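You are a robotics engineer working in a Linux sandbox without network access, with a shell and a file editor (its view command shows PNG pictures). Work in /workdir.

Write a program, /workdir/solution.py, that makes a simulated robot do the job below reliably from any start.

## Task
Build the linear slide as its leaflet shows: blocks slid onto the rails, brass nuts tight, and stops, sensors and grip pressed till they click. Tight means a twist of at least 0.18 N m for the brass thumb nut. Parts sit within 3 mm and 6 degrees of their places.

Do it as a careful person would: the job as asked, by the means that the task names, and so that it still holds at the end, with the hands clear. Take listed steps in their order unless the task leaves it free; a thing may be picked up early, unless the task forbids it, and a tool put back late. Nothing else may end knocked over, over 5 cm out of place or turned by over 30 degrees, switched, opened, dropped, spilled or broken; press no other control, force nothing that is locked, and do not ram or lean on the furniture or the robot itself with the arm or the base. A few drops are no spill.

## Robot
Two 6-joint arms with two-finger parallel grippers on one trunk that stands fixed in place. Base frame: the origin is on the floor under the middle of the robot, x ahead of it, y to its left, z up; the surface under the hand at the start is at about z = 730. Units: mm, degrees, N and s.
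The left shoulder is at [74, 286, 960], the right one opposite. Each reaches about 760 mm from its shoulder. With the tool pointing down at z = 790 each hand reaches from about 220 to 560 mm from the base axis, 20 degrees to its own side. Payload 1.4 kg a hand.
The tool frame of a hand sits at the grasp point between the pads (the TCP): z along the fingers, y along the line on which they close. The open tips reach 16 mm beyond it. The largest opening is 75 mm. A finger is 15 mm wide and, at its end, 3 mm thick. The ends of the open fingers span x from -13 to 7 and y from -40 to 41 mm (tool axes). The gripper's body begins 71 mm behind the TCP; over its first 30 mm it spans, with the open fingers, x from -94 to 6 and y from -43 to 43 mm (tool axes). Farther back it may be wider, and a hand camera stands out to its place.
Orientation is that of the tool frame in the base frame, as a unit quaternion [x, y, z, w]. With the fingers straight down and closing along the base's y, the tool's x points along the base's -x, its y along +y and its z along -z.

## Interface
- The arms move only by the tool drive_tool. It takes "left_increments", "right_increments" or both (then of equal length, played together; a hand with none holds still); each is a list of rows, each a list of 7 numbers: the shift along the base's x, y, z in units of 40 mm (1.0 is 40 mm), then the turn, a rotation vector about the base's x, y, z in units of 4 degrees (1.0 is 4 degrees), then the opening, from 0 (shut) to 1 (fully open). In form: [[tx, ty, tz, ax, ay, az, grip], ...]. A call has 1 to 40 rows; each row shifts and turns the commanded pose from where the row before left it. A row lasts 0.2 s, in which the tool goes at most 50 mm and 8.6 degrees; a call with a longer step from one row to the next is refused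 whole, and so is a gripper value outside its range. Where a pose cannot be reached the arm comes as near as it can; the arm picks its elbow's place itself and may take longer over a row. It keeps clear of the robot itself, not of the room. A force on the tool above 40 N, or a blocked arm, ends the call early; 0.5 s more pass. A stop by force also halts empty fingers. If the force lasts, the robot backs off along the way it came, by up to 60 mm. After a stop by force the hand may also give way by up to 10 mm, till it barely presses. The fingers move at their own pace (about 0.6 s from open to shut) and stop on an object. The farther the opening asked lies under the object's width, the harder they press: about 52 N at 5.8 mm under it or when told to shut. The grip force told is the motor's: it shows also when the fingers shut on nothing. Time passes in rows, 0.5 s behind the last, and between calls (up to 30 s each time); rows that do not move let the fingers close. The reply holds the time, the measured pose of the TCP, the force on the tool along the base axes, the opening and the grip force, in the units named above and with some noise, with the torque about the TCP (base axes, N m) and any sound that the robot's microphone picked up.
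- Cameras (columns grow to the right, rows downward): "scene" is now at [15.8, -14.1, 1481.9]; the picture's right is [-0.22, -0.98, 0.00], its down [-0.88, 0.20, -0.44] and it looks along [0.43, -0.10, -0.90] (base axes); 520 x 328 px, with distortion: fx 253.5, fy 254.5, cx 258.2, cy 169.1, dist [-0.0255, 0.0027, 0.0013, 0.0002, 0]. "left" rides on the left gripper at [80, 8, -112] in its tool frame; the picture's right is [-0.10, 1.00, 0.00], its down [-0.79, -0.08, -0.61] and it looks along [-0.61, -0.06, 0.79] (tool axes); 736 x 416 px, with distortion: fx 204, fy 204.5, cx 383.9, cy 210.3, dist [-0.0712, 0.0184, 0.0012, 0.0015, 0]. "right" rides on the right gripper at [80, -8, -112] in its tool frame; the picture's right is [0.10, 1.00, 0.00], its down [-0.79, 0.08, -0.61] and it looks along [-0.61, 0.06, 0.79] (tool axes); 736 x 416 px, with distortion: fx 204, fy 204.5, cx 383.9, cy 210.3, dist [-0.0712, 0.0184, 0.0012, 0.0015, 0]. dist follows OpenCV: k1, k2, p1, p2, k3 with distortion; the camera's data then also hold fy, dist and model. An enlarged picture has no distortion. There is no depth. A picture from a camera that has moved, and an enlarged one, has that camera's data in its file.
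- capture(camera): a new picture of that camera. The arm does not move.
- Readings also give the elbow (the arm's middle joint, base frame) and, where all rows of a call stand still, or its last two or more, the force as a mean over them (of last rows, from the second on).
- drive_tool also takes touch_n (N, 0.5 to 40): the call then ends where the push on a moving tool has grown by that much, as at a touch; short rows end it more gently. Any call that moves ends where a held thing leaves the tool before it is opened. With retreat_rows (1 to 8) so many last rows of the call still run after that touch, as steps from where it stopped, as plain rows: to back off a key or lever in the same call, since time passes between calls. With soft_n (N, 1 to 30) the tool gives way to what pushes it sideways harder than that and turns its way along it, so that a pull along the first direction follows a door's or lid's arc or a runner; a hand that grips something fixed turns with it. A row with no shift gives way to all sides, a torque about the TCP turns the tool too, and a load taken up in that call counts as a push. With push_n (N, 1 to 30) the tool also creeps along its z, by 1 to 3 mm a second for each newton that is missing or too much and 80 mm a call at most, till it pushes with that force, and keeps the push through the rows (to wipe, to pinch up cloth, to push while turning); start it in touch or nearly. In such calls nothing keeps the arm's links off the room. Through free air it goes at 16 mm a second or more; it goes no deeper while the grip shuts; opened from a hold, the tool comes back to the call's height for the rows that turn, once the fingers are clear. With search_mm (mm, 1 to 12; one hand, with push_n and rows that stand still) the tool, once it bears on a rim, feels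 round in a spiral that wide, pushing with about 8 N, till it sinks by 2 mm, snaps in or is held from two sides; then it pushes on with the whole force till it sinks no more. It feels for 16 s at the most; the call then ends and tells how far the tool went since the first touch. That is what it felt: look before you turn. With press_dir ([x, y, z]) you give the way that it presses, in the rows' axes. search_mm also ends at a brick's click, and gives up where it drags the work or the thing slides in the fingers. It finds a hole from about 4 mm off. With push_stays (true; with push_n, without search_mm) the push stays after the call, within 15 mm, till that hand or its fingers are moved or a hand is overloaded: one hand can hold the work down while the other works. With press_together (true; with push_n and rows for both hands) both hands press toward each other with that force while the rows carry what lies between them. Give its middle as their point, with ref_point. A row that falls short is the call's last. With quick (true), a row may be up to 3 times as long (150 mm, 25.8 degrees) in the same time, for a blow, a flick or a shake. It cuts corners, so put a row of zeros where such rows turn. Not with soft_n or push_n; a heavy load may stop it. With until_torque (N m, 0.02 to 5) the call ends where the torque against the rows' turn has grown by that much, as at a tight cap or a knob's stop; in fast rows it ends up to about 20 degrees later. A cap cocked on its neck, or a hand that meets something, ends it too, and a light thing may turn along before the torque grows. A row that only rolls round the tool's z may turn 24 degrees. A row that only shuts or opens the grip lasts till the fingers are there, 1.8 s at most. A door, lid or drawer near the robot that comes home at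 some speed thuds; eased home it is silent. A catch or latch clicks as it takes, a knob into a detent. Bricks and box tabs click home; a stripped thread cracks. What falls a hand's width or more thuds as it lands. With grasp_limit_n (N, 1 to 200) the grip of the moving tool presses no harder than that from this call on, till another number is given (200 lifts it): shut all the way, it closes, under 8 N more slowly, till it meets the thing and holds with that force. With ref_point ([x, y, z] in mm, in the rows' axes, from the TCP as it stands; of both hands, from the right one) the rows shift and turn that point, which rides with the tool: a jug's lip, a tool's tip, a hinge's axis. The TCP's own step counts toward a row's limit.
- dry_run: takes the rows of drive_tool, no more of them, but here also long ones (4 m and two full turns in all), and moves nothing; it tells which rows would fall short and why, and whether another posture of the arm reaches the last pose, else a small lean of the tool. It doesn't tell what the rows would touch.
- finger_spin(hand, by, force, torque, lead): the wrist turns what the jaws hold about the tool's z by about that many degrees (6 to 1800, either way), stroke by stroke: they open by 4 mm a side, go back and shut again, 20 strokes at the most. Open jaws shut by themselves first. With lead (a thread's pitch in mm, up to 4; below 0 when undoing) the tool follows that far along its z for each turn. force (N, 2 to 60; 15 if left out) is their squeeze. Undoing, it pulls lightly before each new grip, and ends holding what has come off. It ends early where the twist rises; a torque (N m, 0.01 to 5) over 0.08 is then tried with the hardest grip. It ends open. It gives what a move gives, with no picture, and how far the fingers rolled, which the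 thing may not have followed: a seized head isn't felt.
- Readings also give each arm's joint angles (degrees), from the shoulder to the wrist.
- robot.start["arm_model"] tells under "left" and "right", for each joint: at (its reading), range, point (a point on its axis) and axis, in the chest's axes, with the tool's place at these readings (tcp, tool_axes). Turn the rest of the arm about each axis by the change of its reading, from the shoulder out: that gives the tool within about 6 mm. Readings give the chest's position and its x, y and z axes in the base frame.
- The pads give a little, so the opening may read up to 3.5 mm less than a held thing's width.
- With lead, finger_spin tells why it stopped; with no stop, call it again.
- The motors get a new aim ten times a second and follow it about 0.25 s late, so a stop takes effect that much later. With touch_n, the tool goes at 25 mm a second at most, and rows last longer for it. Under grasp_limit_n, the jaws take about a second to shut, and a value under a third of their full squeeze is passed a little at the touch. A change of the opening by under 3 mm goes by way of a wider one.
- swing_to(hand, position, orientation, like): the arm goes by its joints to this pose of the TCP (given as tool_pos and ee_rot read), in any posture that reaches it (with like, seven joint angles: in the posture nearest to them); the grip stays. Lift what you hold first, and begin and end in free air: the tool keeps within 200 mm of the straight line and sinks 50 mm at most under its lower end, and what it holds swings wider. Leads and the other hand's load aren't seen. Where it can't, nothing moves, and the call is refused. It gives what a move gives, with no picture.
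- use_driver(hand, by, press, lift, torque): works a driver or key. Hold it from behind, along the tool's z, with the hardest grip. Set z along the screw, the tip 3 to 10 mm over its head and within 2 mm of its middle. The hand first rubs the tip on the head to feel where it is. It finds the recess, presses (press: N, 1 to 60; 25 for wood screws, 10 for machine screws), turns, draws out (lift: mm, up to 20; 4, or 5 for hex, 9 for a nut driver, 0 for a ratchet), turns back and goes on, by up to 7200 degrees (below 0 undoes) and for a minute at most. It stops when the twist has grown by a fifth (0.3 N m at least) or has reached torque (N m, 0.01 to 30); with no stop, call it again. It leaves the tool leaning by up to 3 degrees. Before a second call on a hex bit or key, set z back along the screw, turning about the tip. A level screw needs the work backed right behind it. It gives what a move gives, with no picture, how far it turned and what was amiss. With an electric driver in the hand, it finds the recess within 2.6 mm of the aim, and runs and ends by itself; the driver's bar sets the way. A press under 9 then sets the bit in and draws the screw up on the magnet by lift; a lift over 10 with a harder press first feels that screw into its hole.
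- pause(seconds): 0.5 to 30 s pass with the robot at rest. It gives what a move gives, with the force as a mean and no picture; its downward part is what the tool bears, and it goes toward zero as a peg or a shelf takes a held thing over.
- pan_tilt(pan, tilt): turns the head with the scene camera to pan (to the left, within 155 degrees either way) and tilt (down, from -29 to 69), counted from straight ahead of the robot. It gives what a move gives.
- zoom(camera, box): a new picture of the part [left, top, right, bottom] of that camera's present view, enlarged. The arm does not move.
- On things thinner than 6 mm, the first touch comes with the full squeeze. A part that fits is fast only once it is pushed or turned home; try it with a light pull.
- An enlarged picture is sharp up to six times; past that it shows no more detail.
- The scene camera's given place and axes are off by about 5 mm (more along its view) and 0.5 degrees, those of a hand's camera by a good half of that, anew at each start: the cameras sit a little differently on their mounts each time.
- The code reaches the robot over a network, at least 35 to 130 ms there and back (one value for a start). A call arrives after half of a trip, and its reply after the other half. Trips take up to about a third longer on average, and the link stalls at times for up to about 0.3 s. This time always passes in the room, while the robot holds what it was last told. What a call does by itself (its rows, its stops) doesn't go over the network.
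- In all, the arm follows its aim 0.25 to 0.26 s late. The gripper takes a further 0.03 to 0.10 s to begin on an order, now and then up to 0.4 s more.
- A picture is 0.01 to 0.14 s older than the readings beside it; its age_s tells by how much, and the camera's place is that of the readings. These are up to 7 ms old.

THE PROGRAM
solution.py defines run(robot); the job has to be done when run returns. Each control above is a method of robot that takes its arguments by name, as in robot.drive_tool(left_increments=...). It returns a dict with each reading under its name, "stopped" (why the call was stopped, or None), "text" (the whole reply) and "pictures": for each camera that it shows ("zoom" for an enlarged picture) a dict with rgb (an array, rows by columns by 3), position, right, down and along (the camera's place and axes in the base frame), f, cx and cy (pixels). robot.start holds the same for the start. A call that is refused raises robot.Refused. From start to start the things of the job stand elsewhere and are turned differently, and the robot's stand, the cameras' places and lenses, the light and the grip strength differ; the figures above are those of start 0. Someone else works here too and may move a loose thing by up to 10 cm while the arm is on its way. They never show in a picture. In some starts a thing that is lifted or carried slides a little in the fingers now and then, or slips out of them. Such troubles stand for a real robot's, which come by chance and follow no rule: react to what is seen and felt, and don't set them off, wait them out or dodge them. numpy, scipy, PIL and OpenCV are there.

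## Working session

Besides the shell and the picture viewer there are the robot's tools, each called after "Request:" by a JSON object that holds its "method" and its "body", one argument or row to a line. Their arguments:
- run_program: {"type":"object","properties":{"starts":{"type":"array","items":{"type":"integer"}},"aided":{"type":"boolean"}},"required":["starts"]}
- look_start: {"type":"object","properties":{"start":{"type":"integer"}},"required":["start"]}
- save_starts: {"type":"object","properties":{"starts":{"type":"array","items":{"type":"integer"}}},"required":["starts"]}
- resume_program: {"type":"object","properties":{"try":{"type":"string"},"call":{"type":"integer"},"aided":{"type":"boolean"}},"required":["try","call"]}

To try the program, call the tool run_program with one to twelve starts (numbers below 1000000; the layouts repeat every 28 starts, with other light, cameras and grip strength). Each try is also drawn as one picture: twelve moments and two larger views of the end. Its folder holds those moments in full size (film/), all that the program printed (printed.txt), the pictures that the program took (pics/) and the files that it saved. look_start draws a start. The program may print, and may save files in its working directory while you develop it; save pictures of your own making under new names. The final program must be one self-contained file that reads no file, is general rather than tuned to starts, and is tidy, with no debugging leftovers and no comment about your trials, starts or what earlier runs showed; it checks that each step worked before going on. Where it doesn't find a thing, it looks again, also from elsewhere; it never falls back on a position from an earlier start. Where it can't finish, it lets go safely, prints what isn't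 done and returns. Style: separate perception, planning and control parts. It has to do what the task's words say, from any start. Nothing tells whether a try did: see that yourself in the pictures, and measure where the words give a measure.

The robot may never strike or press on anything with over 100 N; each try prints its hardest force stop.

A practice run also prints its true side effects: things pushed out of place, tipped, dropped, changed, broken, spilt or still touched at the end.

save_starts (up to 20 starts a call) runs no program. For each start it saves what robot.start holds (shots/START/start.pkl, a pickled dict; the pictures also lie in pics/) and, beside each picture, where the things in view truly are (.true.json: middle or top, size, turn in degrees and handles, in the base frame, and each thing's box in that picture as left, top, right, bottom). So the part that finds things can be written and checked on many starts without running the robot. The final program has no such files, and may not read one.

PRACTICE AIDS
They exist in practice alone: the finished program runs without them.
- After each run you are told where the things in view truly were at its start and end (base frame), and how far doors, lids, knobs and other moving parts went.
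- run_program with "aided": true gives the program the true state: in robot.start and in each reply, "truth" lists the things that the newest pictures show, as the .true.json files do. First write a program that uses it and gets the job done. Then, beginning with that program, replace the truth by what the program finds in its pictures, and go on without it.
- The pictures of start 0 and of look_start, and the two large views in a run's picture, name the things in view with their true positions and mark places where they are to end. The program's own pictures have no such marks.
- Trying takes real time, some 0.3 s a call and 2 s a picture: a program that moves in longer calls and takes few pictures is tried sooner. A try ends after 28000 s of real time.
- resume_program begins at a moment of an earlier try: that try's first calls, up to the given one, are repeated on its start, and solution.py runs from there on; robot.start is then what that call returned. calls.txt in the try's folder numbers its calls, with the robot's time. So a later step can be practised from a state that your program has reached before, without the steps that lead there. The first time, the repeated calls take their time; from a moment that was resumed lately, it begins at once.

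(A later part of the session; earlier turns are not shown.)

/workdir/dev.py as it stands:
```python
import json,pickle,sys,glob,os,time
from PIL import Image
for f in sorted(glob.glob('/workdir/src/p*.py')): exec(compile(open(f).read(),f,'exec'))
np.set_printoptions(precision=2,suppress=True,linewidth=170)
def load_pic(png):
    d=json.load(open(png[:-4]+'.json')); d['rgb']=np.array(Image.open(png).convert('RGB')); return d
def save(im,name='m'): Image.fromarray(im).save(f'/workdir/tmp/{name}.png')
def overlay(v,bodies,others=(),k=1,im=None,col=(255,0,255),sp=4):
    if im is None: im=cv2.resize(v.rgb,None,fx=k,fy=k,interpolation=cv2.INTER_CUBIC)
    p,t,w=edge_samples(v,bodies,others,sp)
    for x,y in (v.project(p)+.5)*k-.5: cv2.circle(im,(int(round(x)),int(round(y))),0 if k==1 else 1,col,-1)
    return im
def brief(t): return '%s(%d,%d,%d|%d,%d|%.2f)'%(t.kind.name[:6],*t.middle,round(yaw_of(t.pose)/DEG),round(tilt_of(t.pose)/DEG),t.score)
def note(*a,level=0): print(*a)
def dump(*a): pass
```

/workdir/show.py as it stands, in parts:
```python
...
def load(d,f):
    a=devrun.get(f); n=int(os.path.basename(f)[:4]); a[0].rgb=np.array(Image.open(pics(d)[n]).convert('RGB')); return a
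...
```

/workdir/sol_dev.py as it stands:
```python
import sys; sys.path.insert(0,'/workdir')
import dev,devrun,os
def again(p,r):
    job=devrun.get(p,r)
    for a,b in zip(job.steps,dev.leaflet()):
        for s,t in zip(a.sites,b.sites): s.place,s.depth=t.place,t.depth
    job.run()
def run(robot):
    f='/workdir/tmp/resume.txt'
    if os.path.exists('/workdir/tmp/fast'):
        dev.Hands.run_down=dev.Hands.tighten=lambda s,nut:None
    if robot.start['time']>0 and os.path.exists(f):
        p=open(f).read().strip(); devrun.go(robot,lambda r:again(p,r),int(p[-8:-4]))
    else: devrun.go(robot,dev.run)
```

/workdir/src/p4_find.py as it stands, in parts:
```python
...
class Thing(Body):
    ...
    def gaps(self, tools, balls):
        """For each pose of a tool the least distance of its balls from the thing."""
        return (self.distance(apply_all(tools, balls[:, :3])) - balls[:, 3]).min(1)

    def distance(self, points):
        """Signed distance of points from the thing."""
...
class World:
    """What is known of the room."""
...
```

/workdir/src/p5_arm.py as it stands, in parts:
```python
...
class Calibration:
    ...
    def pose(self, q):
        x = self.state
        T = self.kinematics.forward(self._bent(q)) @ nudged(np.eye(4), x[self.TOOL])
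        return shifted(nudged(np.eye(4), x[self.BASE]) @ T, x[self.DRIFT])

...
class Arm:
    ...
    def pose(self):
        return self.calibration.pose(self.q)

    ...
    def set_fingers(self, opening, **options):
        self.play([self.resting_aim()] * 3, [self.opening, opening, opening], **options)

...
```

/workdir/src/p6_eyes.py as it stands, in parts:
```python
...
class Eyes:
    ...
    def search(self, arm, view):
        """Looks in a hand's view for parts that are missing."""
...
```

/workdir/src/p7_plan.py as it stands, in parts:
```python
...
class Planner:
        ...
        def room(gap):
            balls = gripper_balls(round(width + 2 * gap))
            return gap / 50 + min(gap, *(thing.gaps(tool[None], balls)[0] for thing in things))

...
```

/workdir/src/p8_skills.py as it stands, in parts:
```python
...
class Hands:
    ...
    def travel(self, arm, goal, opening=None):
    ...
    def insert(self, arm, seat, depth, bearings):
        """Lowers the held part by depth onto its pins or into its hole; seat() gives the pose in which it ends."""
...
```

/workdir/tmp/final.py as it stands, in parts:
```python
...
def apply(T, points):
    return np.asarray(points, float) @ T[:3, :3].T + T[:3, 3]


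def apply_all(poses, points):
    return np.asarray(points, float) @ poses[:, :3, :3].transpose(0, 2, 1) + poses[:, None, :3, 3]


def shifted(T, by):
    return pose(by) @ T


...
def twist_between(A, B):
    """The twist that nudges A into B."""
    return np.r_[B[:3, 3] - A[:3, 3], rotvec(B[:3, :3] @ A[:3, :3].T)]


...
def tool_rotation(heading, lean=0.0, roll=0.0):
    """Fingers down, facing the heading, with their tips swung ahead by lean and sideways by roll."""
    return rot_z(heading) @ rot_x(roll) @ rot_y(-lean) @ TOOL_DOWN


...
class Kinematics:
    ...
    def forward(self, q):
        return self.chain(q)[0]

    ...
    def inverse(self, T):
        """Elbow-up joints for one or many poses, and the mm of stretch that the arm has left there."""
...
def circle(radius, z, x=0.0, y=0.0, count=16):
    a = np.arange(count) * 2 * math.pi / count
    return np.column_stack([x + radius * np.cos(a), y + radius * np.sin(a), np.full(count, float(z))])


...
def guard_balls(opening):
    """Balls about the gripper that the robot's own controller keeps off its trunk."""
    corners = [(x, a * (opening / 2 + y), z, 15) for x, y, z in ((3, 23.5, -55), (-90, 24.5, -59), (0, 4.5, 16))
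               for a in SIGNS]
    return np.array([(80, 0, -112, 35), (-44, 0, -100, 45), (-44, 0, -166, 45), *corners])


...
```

```bash
cd /workdir && cat > T <<'E'
#!/bin/bash
# T run from to [pattern] : level 0+1 log, short
awk -F'[| ]' -v a=$2 -v b=$3 '$1<2 && $2>=a && $2<=b' runs/$1/log.txt | grep -E "${4:-trim|follow}" | cut -c3-250 | sed -E 's/ +/ /g; s/ lead \[.*//; s/\[ /[/g; s/ \]/]/g; s/-?0\.(0[0-9]?)?([] ])/0\2/g'
E
chmod +x T; ./T 021_start3 515 534 "trim|follow|offer|dipp"; grep "^1|517" runs/021_start3/log.txt | sed 's/.*lead/lead/'; ./L 021_start3 495 500 LEG
```

```text
515 697 follow l run [-43.4 15.68 2.71 -3.74 42.06 89.46] miss [0.15 0.39 -0.71 1.37 0.34 0.86]
517 699 follow l run [0.28 1.85 0 -0.93 0.5 0.71] miss [-0.29 0.22 -0.15 1.77 0.28 0.63]
518 699 offer [-8.74 3.97 -7.12] [0.88 1.33 0.38] across 7.15
519 700 follow l run [-0.18 0.29 -0.93 2.61 0.1 0.65] miss [0 0.3 -0.71 0.95 0.12 0.49]
519 700 offer [-3.5 0.98 -7.35] [0.19 0.19 0.3] across 1.38
520 702 trim l [0 0 0 0.32 -0.29 0.41] [-0.19 0 0 0.12 0 0.39] [-0.27 0 -1.75 0.98 0 0.49]
520 702 offer [-2.48 0.5 -7.23] [0.23 0 0.26] across 0.94
521 703 trim l [0 0 0 0 -0.25 0.35] [0 0 0 0 -0.27 -0.23] [-0.19 0 0 1.09 0 0.88]
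521 703 offer [-2.88 0.81 -7.23] [0.45 0.16 -0.23] across 0.92
522 704 trim l [0 0 0 0 -0.27 -0.24] [0 0 0 -0.14 0.15 0.95] [0 0 0 1.15 -0.27 0]
522 704 offer [-0.87 0.59 -6.72] [0.26 -0.64 0.66] across 1.34
523 705 trim l [0 0 0 -0.15 0 0.77] [0 0 0 0.43 0 0.49] [0 0 0 0 0 0]
523 705 offer [-3.19 1.79 -7.03] [0.58 -0.1 0.49] across 1.18
524 706 trim l [0 0 0 0.38 0 0.59] [0 0 0 0.38 0 0.16] [0 0 0 0 0 0.48]
524 706 offer [-3.47 2.05 -7.04] [0.75 0 0.17] across 1.54
525 708 trim l [0 0 0 0.39 0 0.21] [0 0 0 0.39 0 0.21] [0 0 0 0.39 0 0.64]
525 708 offer [-3.45 1.93 -7.12] [0.75 0 0.16] across 1.45
526 709 trim l [0 0 0 0.37 0 0.2] [0 0 0 -0.32 0 -0.48] [0 0 0 0.78 0 0.85]
526 709 offer [-1.57 0.9 -6.85] [0.68 -0.21 -0.41] across 0.64
527 710 trim l [0 0 0 -0.23 0 -0.48] [0 0 0 1.08 0 0.7] [0 0 0 0 0 0]
527 710 offer [-5.56 3.42 -7.37] [0.98 0.39 0.47] across 3.94
528 711 trim l [0 0 0 1. 0 0.56] [0 0 0 1.01 0 0.45] [0 0 0 0 0 0]
528 711 offer [-5.56 3.17 -7.28] [0.97 0.41 0.4] across 3.85
529 712 trim l [0 0 0 0.97 0 0.49] [0 0 0 -0.36 0 0] [0 0 0 1.01 0 0.45]
529 712 offer [-1.23 0.22 -6.74] [0.49 -0.47 0] across 1.34
530 713 trim l [0 0 0 -0.26 -0.14 0] [0 0 0 1.65 0 0] [0 0 0 0 0 0.4]
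531 715 follow l run [0 1.48 0 0 0 0] miss [0 0.61 0.1 0 0 0]
531 715 dipped [6.9 -3.75 1.17]
532 717 follow l run [0 1.76 1.94 -3.69 0 0] miss [0.4 1.71 1.25 -2.35 -1.07 1.09]
533 718 trim l [0 0 0 2.24 -0.79 1.14] [0 0 0 1.92 -0.9 1.11] [0 0 0 0 -0.4 0.1]
534 720 trim l [0 0 0 1.83 -0.3 1.06] [0 0 0 1.45 -0.49 0.35] [0 0 0 1.89 -1.31 1.21]
lead [ 0.25  0.93  0.52 -1.45  0.89  1.45] q [-32.31  52.07 -24.1  -37.38  30.99  76.4 ] 12.00 True table
495 665 LEG table(644,385,734|39,0|0.96) left site cost 2.2 hold [0. 0. 24.] y head -6 45 lean 35 35 [504.21 80.43 768.]
```

```bash
cd /workdir && cat > c10.py <<'E'
import re,sys,numpy as np
np.set_printoptions(precision=1,suppress=True,linewidth=170,sign=' ',floatmode='fixed')
L=np.array([[-0.45,-1.9,-1.05,-0.95,-0.75,-0.85],[0.45,1.35,1.05,0.95,0.75,0.85]])
def rows(d):
    for l in open(d+'/log.txt'):
        m=re.match(r'1\|(\d+) \d+ follow (.) run \[(.*?)\] miss \[(.*?)\] lead \[(.*?)\] q \[(.*?)\] (\S+) (\S+) (.*)',l)
        if m: yield (int(m[1]),m[2],*[np.array(m[i].split(),float) for i in (3,4,5,6)],float(m[7]),m[8]=='True',m[9].strip())
if __name__=='__main__':
  R=list(rows('runs/'+sys.argv[1])); N=int(sys.argv[2])
  for a in 'lr':
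    for k in range(0,R[-1][0],N):
        S=[r for r in R if r[1]==a and k<=r[0]<k+N and r[7] and r[8] in('None','stop','nut')]
        if len(S)<4: continue
        run=np.array([r[2] for r in S]); need=np.array([r[3]+r[4] for r in S])
        f=lambda m,l:np.array([np.median(need[m[:,j],j])-l[j] if m[:,j].any() else np.nan for j in range(6)])
        print(a,k,len(S),f(run<-.8,L[0]),f(run>.8,L[1]))
E
python c10.py 021_start3 70; python c10.py 021_start4 100 | head -20
```

```text
l 0 11 [ 0.2  0.6 -0.1  0.1  0.0 -0.0] [-0.3 -0.0 -0.5 -0.3 -0.1 -0.1]
l 70 17 [ nan  0.1  0.3 -0.1  0.1 -0.1] [-0.3  0.1 -0.0 -0.4  0.2  0.3]
l 210 11 [ nan  0.3 -0.3  0.1  0.1  0.1] [-0.3  0.1 -0.2 -0.1 -0.0  0.2]
l 280 12 [ 0.3  nan -0.4 -0.2  0.6  0.3] [-0.6  0.5 -0.1  nan  0.1 -0.0]
l 490 10 [ 0.2 -1.1  1.7 -1.2  0.7  nan] [ nan -0.9  2.2  nan  nan  0.6]
l 560 10 [-0.4 -0.4 -0.0  0.2  0.3  0.9] [-0.7  0.1  0.3  nan  0.5  1.0]
l 630 9 [ 0.7  0.2 -0.1  0.2  0.1  nan] [-0.2  0.2 -0.8 -0.2  0.0  0.2]
l 700 9 [ 0.1  1.0  nan  0.0  0.0  0.0] [-0.7 -0.1 -0.4  nan  nan -0.1]
l 770 9 [ nan  0.7  nan -0.1  0.1  0.0] [-0.1 -0.4 -0.5 -0.0 -0.2  0.1]
r 140 14 [ 0.1 -0.3  1.0  0.2 -0.2 -0.2] [ 0.0  0.1 -0.2 -0.2 -0.2 -0.1]
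r 210 7 [ 0.2  nan -0.2  0.2  nan -0.1] [-0.2  0.3 -0.3 -0.1 -0.1  0.0]
r 280 8 [ 0.0 -0.1  nan  0.5 -0.1 -0.2] [ nan  0.1 -0.3 -0.5 -0.2  0.0]
r 350 14 [ 0.1  0.3 -0.1 -0.2 -0.0 -0.1] [-0.2 -0.1 -0.2  0.0  0.0 -0.1]
r 420 12 [ 0.2  nan -0.3  0.0 -0.3 -0.1] [ 0.0  0.1 -0.3  0.2  0.2 -0.0]
r 630 7 [ nan  nan -0.3 -0.0  nan  nan] [-0.2  0.3  nan -0.1  0.3 -0.0]
l 0 16 [ 0.0  0.5 -0.6  0.1 -0.1  0.2] [-0.2 -0.1 -0.3 -0.2  0.0  0.2]
l 100 11 [ 0.0  0.7 -0.1  0.1 -0.1  0.1] [ 0.0  0.1 -0.2  0.1  0.2 -0.0]
l 200 29 [ 0.4 -1.8  0.4 -0.6 -0.5 -0.1] [ 0.1 -0.2  2.0  0.3 -0.2 -0.4]
l 300 46 [-0.4 -1.7  1.3 -0.8 -0.7 -0.3] [-0.1 -1.7  1.2 -0.7  1.5 -0.5]
l 400 48 [-0.1 -1.6  0.9 -0.4  nan -0.3] [-0.5 -1.9  1.4 -0.5  1.1 -0.2]
l 500 20 [ 0.2 -1.8  nan -1.0  0.5 -0.2] [-0.5 -1.8  1.5  0.5  0.1  nan]
l 600 26 [-0.1 -1.9  1.9 -1.4 -0.8 -0.3] [ 0.0 -1.9  1.4 -0.4  0.6 -0.3]
l 700 17 [-0.2 -1.4  0.7 -0.2  nan -0.5] [-0.2 -1.9  1.0  0.2  1.0 -0.6]
l 900 10 [ nan  nan  nan  0.1  nan  nan] [ nan -1.4  0.8  nan  nan  nan]
l 1000 20 [ 0.2 -2.1  nan  0.1 -0.6 -0.4] [ nan -1.8 -0.0  nan  nan -0.7]
l 1200 5 [ nan  0.5  0.3  0.1 -0.2 -0.3] [ 0.1 -0.5 -0.1  0.2  nan  nan]
r 100 11 [-0.0  0.3  0.2 -0.0 -0.1  0.1] [-0.1 -0.2  0.0 -0.2  0.1  0.0]
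r 200 8 [ 0.2  0.6  0.3  0.2 -0.0 -0.1] [-0.2  0.1 -0.3 -0.3 -0.2  0.1]
r 500 4 [ nan  0.9  nan -0.1  0.0  0.2] [ 0.1 -0.5 -0.3  nan  nan  nan]
r 700 7 [ 0.2  0.8 -0.1 -0.4 -0.2 -0.1] [-0.2 -0.1  0.2  0.1  0.2 -0.2]
```

```bash
cd /workdir && export OMP_NUM_THREADS=1; grep -E "RESYNC|STOPPED" runs/021_start0/log.txt | head -3 | cut -c1-150; grep -E "out of reach" runs/021_start3/log.txt | cut -c1-200;  grep -E "route" runs/021_start3/log.txt | grep "^0"; ls runs/021_start0/ runs/021_start0/v | head -40; sed -n 1,40p old/b2.py; ls runs/011_start0 | head
```

```text
0|53 74 RESYNC True
0|53 74 STOPPED the left arm fell short [ -1.59  11.52   2.38 -14.8   -0.66   0.2 ]
0|57 80 RESYNC True
2|620 825    > left hand out of reach, approached as far as the arm can: row 2 (row 2: the arm can't take that pose from this posture; short by 7.0 mm and 1.0 degrees) / left joints allow a turn about
runs/021_start0/:
calls.txt
film
film.png
log.txt
pics
printed.txt
solution.py
v

runs/021_start0/v:
0015_survey.pkl
0017_see.pkl
0021_see.pkl
0025_see.pkl
0027_see.pkl
0030_see.pkl
0036_held.pkl
0036_see.pkl
0038_held.pkl
0038_see.pkl
0046_held.pkl
0046_see.pkl
0049_measure.pkl
0049_see.pkl
state0022.pkl
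state0049.pkl
state0054.pkl
state0058.pkl
state0063.pkl
state0067.pkl
state0071.pkl
state0075.pkl
state0079.pkl
state0083.pkl
state0087.pkl
survey0015.png
from dev import *
import re
K=Kinematics('right');rows=[]
for i in range(12):
    s,L=pickle.load(open(f'runs/011_start{i}/log.pkl','rb'))
    for n,k,r,T in L:
        if n=='dry_run':
            m=re.search(r"\(row (\d+): ([^;]*);",r['text'])
            if m: rows.append((T,int(m.group(1)),m.group(2)))
            else: rows.append((T,40,r['text'][:60]))
import collections
print(collections.Counter(r[2] for r in rows))
pickle.dump(rows,open('tmp/dry.pkl','wb'))
for T,n,w in rows[:45]:
    T=shifted(T,[-5*(n-1.5),0,0]); q=K.inverse(T)
    print(n,w[14:24],T[:3,3].round(),'hd',round(heading_of(T)/DEG),'cam',apply(T,[80,-8,-112]).round(),'body',apply(T,[-44,0,-90]).round(),'ctr',apply(T,[-44,0,-166]).round(),None if q is None else K.chain(q)[1][3].round())
calls.txt
film
film.png
log.pkl
log.txt
pics
printed.txt
solution.py
```

```bash
cd /workdir && cat > solution.py <<'E'
import sys; sys.path.insert(0,'/workdir')
import dev,devrun,os,re,pickle
from dev import *
def main(robot):
    job=Job(robot); H=job.hands; rng=np.random.default_rng(int(abs(robot.start['left_tool_pos'][0])*10)); out=[]
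    for arm in H.arms:
        K=arm.kinematics
        for opening in (0,45):
            H.travel(arm,pose((400,200*arm.side,880),tool_rotation(0,15*DEG)),opening); arm.set_fingers(opening); n=0
            while n<75:
                T=pose((330,rng.uniform(-450,450),rng.uniform(735,830)),tool_rotation(rng.uniform(-180,180)*DEG,rng.uniform(-40,60)*DEG,rng.choice([0,0,-.4,.4,-.2,.2])))@pose(-TIP)
                line=np.array([shifted(T,(-7*i,0,0)) for i in range(31)]); q,sp=K.inverse(line)
                ok=(K.room(q)>2*DEG)&(sp>5); g=job.world.robot.gaps(line,guard_balls(opening))
                k=np.argmax(g<-25) if g.min()<-25 else 30
                if not ok[:k+1].all(): continue
                path=[K.forward(arm.aim+s*(q[0]-arm.aim)) for s in np.linspace(0,1,10)]; path[0]=arm.command
                P=path+list(line[1:]); rows=[[*(twist_between(a,b)/([40]*3+[4*DEG]*3)),opening/75] for a,b in zip(P,P[1:])]
                r=robot.dry_run(**{arm.hand+'_increments':rows}); out.append((arm.hand,opening,T,r['text'])); n+=1
    pickle.dump(out,open('dry.pkl','wb'))
def run(robot): devrun.go(robot,main)
E
```

```text
(no output)
```

Request:
{"method": "run_program", "body": {
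  "starts": [2]
}}

```text
start 2: the program ran to its end; ended at 62 s after 310 calls; force stops 0; side effects: none; picture: runs/022_start2/film.png
truly, at the start (base frame, mm): slide bed middle [455.0, -22.0, 742.0], turned -90.0 degrees; slide rail middle [299.0, 40.0, 737.0], turned -86.0 degrees; slide rail middle [254.0, 23.0, 737.0], turned -94.0 degrees; runner block middle [582.0, -175.0, 751.0], turned 94.0 degrees; runner block middle [534.0, -275.0, 751.0], turned -10.0 degrees; runner block middle [651.0, -352.0, 751.0], turned 141.0 degrees; runner block middle [446.0, -349.0, 751.0], turned -95.0 degrees; slide table middle [477.0, 258.0, 748.0], turned -175.0 degrees; white scale bar middle [346.0, 261.0, 737.0], turned -88.0 degrees; brass thumb nut middle [233.0, -147.0, 737.0], turned -141.0 degrees; red end stop middle [606.0, -112.0, 749.0], turned -149.0 degrees; brass thumb nut middle [433.0, -288.0, 737.0], turned -101.0 degrees; red end stop middle [305.0, -167.0, 749.0], turned 138.0 degrees; brass thumb nut middle [316.0, -353.0, 737.0], turned -174.0 degrees; red end stop middle [283.0, -230.0, 749.0], turned -145.0 degrees; brass thumb nut middle [525.0, -378.0, 737.0], turned -163.0 degrees
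truly, at the end (base frame, mm): slide bed middle [455.0, -22.0, 742.0], turned -90.0 degrees; slide rail middle [299.0, 40.0, 737.0], turned -86.0 degrees; slide rail middle [254.0, 23.0, 737.0], turned -94.0 degrees; runner block middle [582.0, -175.0, 751.0], turned 94.0 degrees; runner block middle [534.0, -275.0, 751.0], turned -10.0 degrees; runner block middle [651.0, -352.0, 751.0], turned 141.0 degrees; runner block middle [446.0, -349.0, 751.0], turned -95.0 degrees; slide table middle [477.0, 258.0, 748.0], turned -175.0 degrees; white scale bar middle [346.0, 261.0, 737.0], turned -88.0 degrees; brass thumb nut middle [233.0, -147.0, 737.0], turned -141.0 degrees; red end stop middle [606.0, -112.0, 749.0], turned -149.0 degrees; brass thumb nut middle [433.0, -288.0, 737.0], turned -101.0 degrees; red end stop middle [305.0, -167.0, 749.0], turned 138.0 degrees; brass thumb nut middle [316.0, -353.0, 737.0], turned -174.0 degrees; red end stop middle [283.0, -230.0, 749.0], turned -145.0 degrees; brass thumb nut middle [525.0, -378.0, 737.0], turned -163.0 degrees
calls 310 sim 51 real 112
```

```bash
cd /workdir && cp sol_dev.py solution.py; export OMP_NUM_THREADS=1; cat > c11.py <<'E'
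from dev import *
import re,collections
D=pickle.load(open('runs/022_start2/dry.pkl','rb')); W=World(); S=[]
print(D[0][3][:400])
for hand,op,T,text in D:
    m=re.search(r"\(row (\d+): ([^;]*); short by ([\d.]+) mm",text)
    if m and 'body' in m[2] and int(m[1])>10:
        B=shifted(T,(-7*(int(m[1])-9)+float(m[3]),0,0)); S.append((hand,op,B))
    else: S.append((hand,op,None))
print(collections.Counter(s[2] is None for s in S))
S=[s for s in S if s[2] is not None]; pickle.dump(S,open('tmp/guard.pkl','wb'))
R=collections.defaultdict(list)
for hand,op,B in S:
    b=guard_balls(op); g=W.robot.distance(apply(B,b[:,:3]))-b[:,3]; R[int(g.argmin())].append(g.min())
for k in sorted(R): print(k,guard_balls(0)[k],len(R[k]),np.percentile(R[k],[0,10,50,90,100]))
E
python c11.py
```

```text
left hand would fall short: row 29, 30, 31, 32, 33, 34, 35, 36, 37, 38, 39 (row 29: the arm would meet the robot's body; short by 7.0 mm and 0.0 degrees; no clear posture reaches the last pose from here)
Counter({False: 287, True: 13})
0 [  80.    0. -112.   35.] 95 [-24.08 -10.5    0.59   8.33  22.86]
1 [ -44.    0. -100.   45.] 9 [ 9.55 11.34 17.83 19.43 21.99]
2 [ -44.    0. -166.   45.] 9 [ 3.8   3.83  6.61 13.05 13.44]
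3 [  3.  -23.5 -55.   15. ] 26 [ 1.38  2.23  6.62 14.23 24.43]
4 [  3.   23.5 -55.   15. ] 30 [ 0.89  2.14  8.73 19.38 25.32]
5 [-90.  -24.5 -59.   15. ] 23 [ 1.05  2.21 11.83 21.67 23.97]
6 [-90.   24.5 -59.   15. ] 29 [-0.02  1.17 10.58 17.15 19.78]
7 [ 0.  -4.5 16.  15. ] 35 [-3.28 -1.74  3.09 14.87 23.52]
8 [ 0.   4.5 16.  15. ] 31 [-2.67 -1.5   4.67 16.81 21.13]
```

```bash
cd /workdir && export OMP_NUM_THREADS=1; python - <<'E'
from dev import *
S=pickle.load(open('tmp/guard.pkl','rb')); W=World()
im=np.full((700,1300,3),255,np.uint8)
cols=[(255,0,0),(0,160,0),(0,200,200),(0,0,255),(0,0,255),(200,0,200),(200,0,200),(0,0,0),(0,0,0)]
for hand,op,B in S:
    b=guard_balls(op); P=apply(B,b[:,:3]); g=W.robot.distance(P)-b[:,3]; k=g.argmin(); p=P[k]; x=p[0]-b[k,3]
    cv2.circle(im,(int(350+p[1]*.65),int(650-(x-90)*5)),4,cols[k],-1 if op else 1)
    cv2.circle(im,(int(720+(p[2]-720)*2.6),int(650-(x-90)*5)),4,cols[k],-1 if op else 1)
for x in range(100,210,10): cv2.line(im,(0,650-(x-90)*5),(1300,650-(x-90)*5),(220,220,220)); cv2.putText(im,str(x),(0,650-(x-90)*5),0,.4,(0,0,0))
for z in range(720,950,20): cv2.putText(im,str(z),(int(720+(z-720)*2.6)-12,690),0,.4,(0,0,0))
for y in range(-500,501,100): cv2.putText(im,str(y),(int(350+y*.65)-12,690),0,.4,(0,0,0))
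save(im)
E
```

```text
(no output)
```

View /workdir/tmp/m.png

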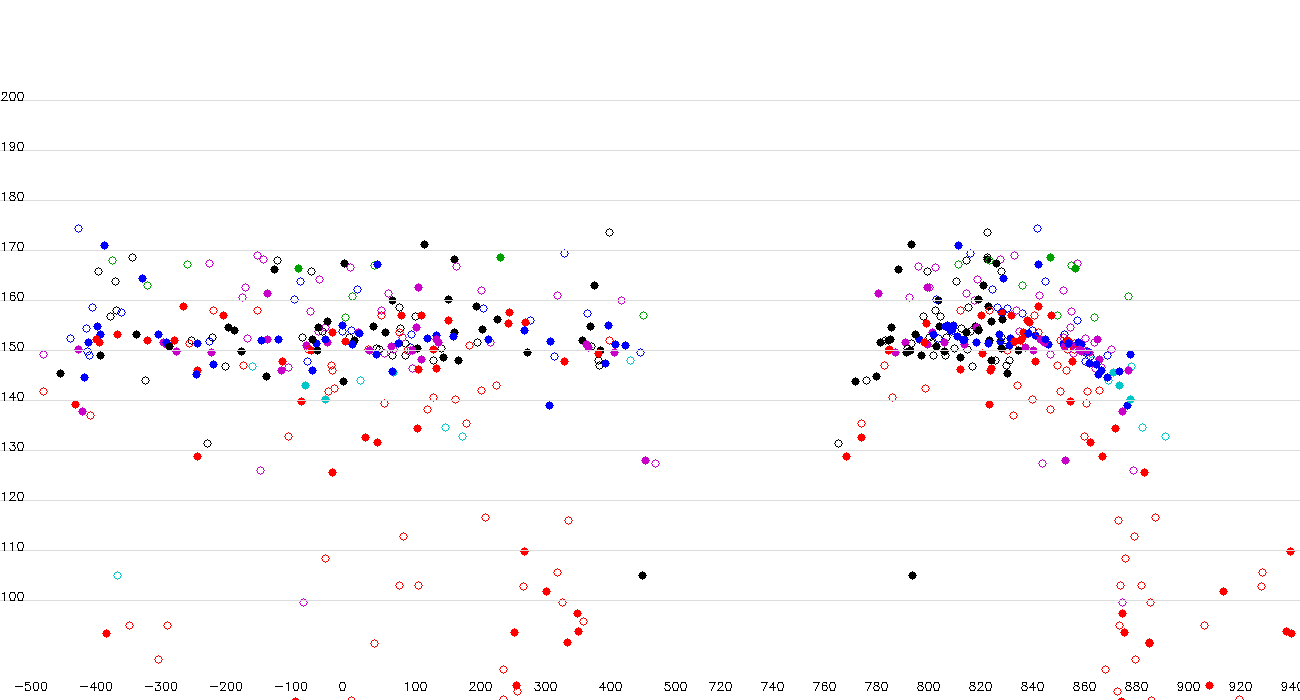

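```bash
cd /workdir && export OMP_NUM_THREADS=1; cat > c12.py <<'E'
from dev import *
from scipy.optimize import least_squares
S=pickle.load(open('tmp/guard.pkl','rb')); W=World()
names='r zlo zhi | fx0 fx1 fy fz tx0 tx1 ty tz | px0 px1 py pz0 pz1 | cx0 cx1 cy cz0 cz1 | mr wr wz'.replace('|','').split()
p0=np.array([15,795,840, 3,-92,24,-58,0,-3,4.5,16, -85,-3,50,-70,-90, 65,95,18,-100,-125, 45,50,-166.])
def pts(p,op):
    d=dict(zip(names,p)); P=[]; globals().update(d)
    for a in SIGNS:
        A,Bb,C,Dd=[np.array([x,a*(op/2+y),z]) for x,y,z in((fx0,fy,fz),(fx1,fy,fz),(tx0,ty,tz),(tx1,ty,tz))]
        P+=[*np.linspace(A,Bb,4),*np.linspace(A,C,4),*np.linspace(Bb,Dd,5)]
    n=len(P)
    P+=[(x,y,z) for x in np.linspace(px0,px1,4) for y in np.linspace(-py,py,4) for z in(pz0,pz1)]; m=len(P)
    P+=[(x,y,z) for x in (cx0,cx1) for y in(-cy,cy) for z in(cz0,cz1)]
    P=np.c_[P,np.full(len(P),r)]; o=len(P)
    return np.vstack([P,[(-44,0,-125,mr),(-44,0,wz,wr)]]),(n,m,o)
G={op:np.array([s[2] for s in S if s[1]==op]) for op in(0,45)}
def res(p,who=False):
    ROBOT.volumes[0]=box(300,876,p[1],p[2]); out=[]
    for op,T in G.items():
        b,cuts=pts(p,op); g=W.robot.distance(apply_all(T,b[:,:3]))-b[:,3]; out.append(np.searchsorted(cuts,g.argmin(1),'right') if who else g.min(1))
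    return np.concatenate(out)
f=least_squares(lambda p:np.r_[res(p),(p-p0)/15],p0,loss='soft_l1',diff_step=1e-3); e=res(f.x); w=res(f.x,True)
print(dict(zip(names,f.x.round(1).tolist())))
for k in range(4): print(k,(w==k).sum(),np.percentile(e[w==k],[0,10,50,90,100]) if (w==k).any() else '')
E
python c12.py
```

```text
{'r': 17.6, 'zlo': 797.4, 'zhi': 853.4, 'fx0': 4.2, 'fx1': -90.2, 'fy': 22.9, 'fz': -59.6, 'tx0': 1.6, 'tx1': 3.9, 'ty': 1.2, 'tz': 10.5, 'px0': -87.8, 'px1': 0.2, 'py': 34.9, 'pz0': -71.4, 'pz1': -82.6, 'cx0': 77.3, 'cx1': 95.6, 'cy': 0.3, 'cz0': -118.2, 'cz1': -128.4, 'mr': 53.3, 'wr': 42.3, 'wz': -173.2}
0 159 [-9.76 -1.71 -0.1   1.83 13.25]
1 48 [-7.07 -2.2   0.08  2.79  3.7 ]
2 63 [-18.99  -4.95  -0.05   8.05  14.02]
3 17 [-10.42  -5.22   0.09   2.68   4.2 ]
```

```bash
cd /workdir && export OMP_NUM_THREADS=1; cat > c12.py <<'E'
from dev import *
from scipy.optimize import least_squares
S=pickle.load(open('tmp/guard.pkl','rb')); W=World()
def pts(p,op,side):
    P=[]
    for a in SIGNS:
        A,Bb,C=[np.array([x,a*(op/2+y),z]) for x,y,z in((p[3],p[5],p[6]),(p[4],p[5],p[6]),(p[7],p[8],p[9]))]
        P+=[*np.linspace(A,Bb,4),*np.linspace(A,C,4),*np.linspace(Bb,C,5)]
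    n=len(P); P=[(*x,p[0]) for x in P]
    P+=[(-44+p[10]*math.cos(a),p[10]*math.sin(a),z,p[0]) for a in np.arange(12)*30*DEG for z in(p[11],p[12])]+[(-44,0,p[13],p[14])]; m=len(P)
    P+=[(x,y*side,z,r) for x,y,z,r in p[15:].reshape(-1,4)]
    return np.array(P),(n,m)
G={(op,sd):np.array([s[2] for s in S if s[1]==op and (s[0]=='left')==(sd>0)]) for op in(0,45) for sd in SIGNS}
def res(p,who=False):
    ROBOT.volumes[0]=box(300,876,p[1],p[2]); out=[]
    for (op,sd),T in G.items():
        b,cuts=pts(p,op,sd); g=W.robot.distance(apply_all(T,b[:,:3]))-b[:,3]; out.append(np.searchsorted(cuts,g.argmin(1),'right') if who else g.min(1))
    return np.concatenate(out)
for cam in ([80,25,-115,25, 80,-15,-115,25],[85,25,-110,20, 85,-10,-110,20,85,8,-135,20,40,0,-100,25]):
  p0=np.r_[17,797,853, 4,-90,23,-59,2,1.2,10.5, 42,-72,-95,-165,45,cam]*1.
  f=least_squares(lambda p:np.r_[res(p),(p-p0)/15],p0,loss='soft_l1',diff_step=1e-3); e=res(f.x); w=res(f.x,True)
  print(f.x.round(1))
  for k in range(3): print(k,(w==k).sum(),np.percentile(e[w==k],[0,5,50,95,100]) if (w==k).any() else '')
E
python c12.py
```

```text
[  17.   798.2  853.5    4.4  -91.2   23.6  -59.3    4.3    1.5   10.5   45.8  -89.5 -109.9 -170.3   42.9  113.1   -3.2 -126.6    1.3   84.8    8.  -124.5   27.9]
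0 174 [-9.33 -3.   -0.07  5.41 10.46]
1 47 [-20.43  -8.58  -0.09   7.63  12.18]
2 66 [-19.77 -10.13   0.1    5.04   7.34]
[  17.   798.   853.     4.7  -92.1   23.9  -60.     4.2    1.3   11.3   42.8  -82.8 -117.4 -165.5   43.1   93.9   -7.1 -160.7  -15.1   97.5   -0.5 -117.8   15.8   88.2
    8.2 -126.    25.6   11.1  -41.4 -107.1    5.3]
0 180 [-9.42 -2.89 -0.06  6.62 11.39]
1 42 [-14.77  -7.75  -0.15   8.45  13.21]
2 65 [-18.41 -10.24   0.04   3.88   6.73]
```

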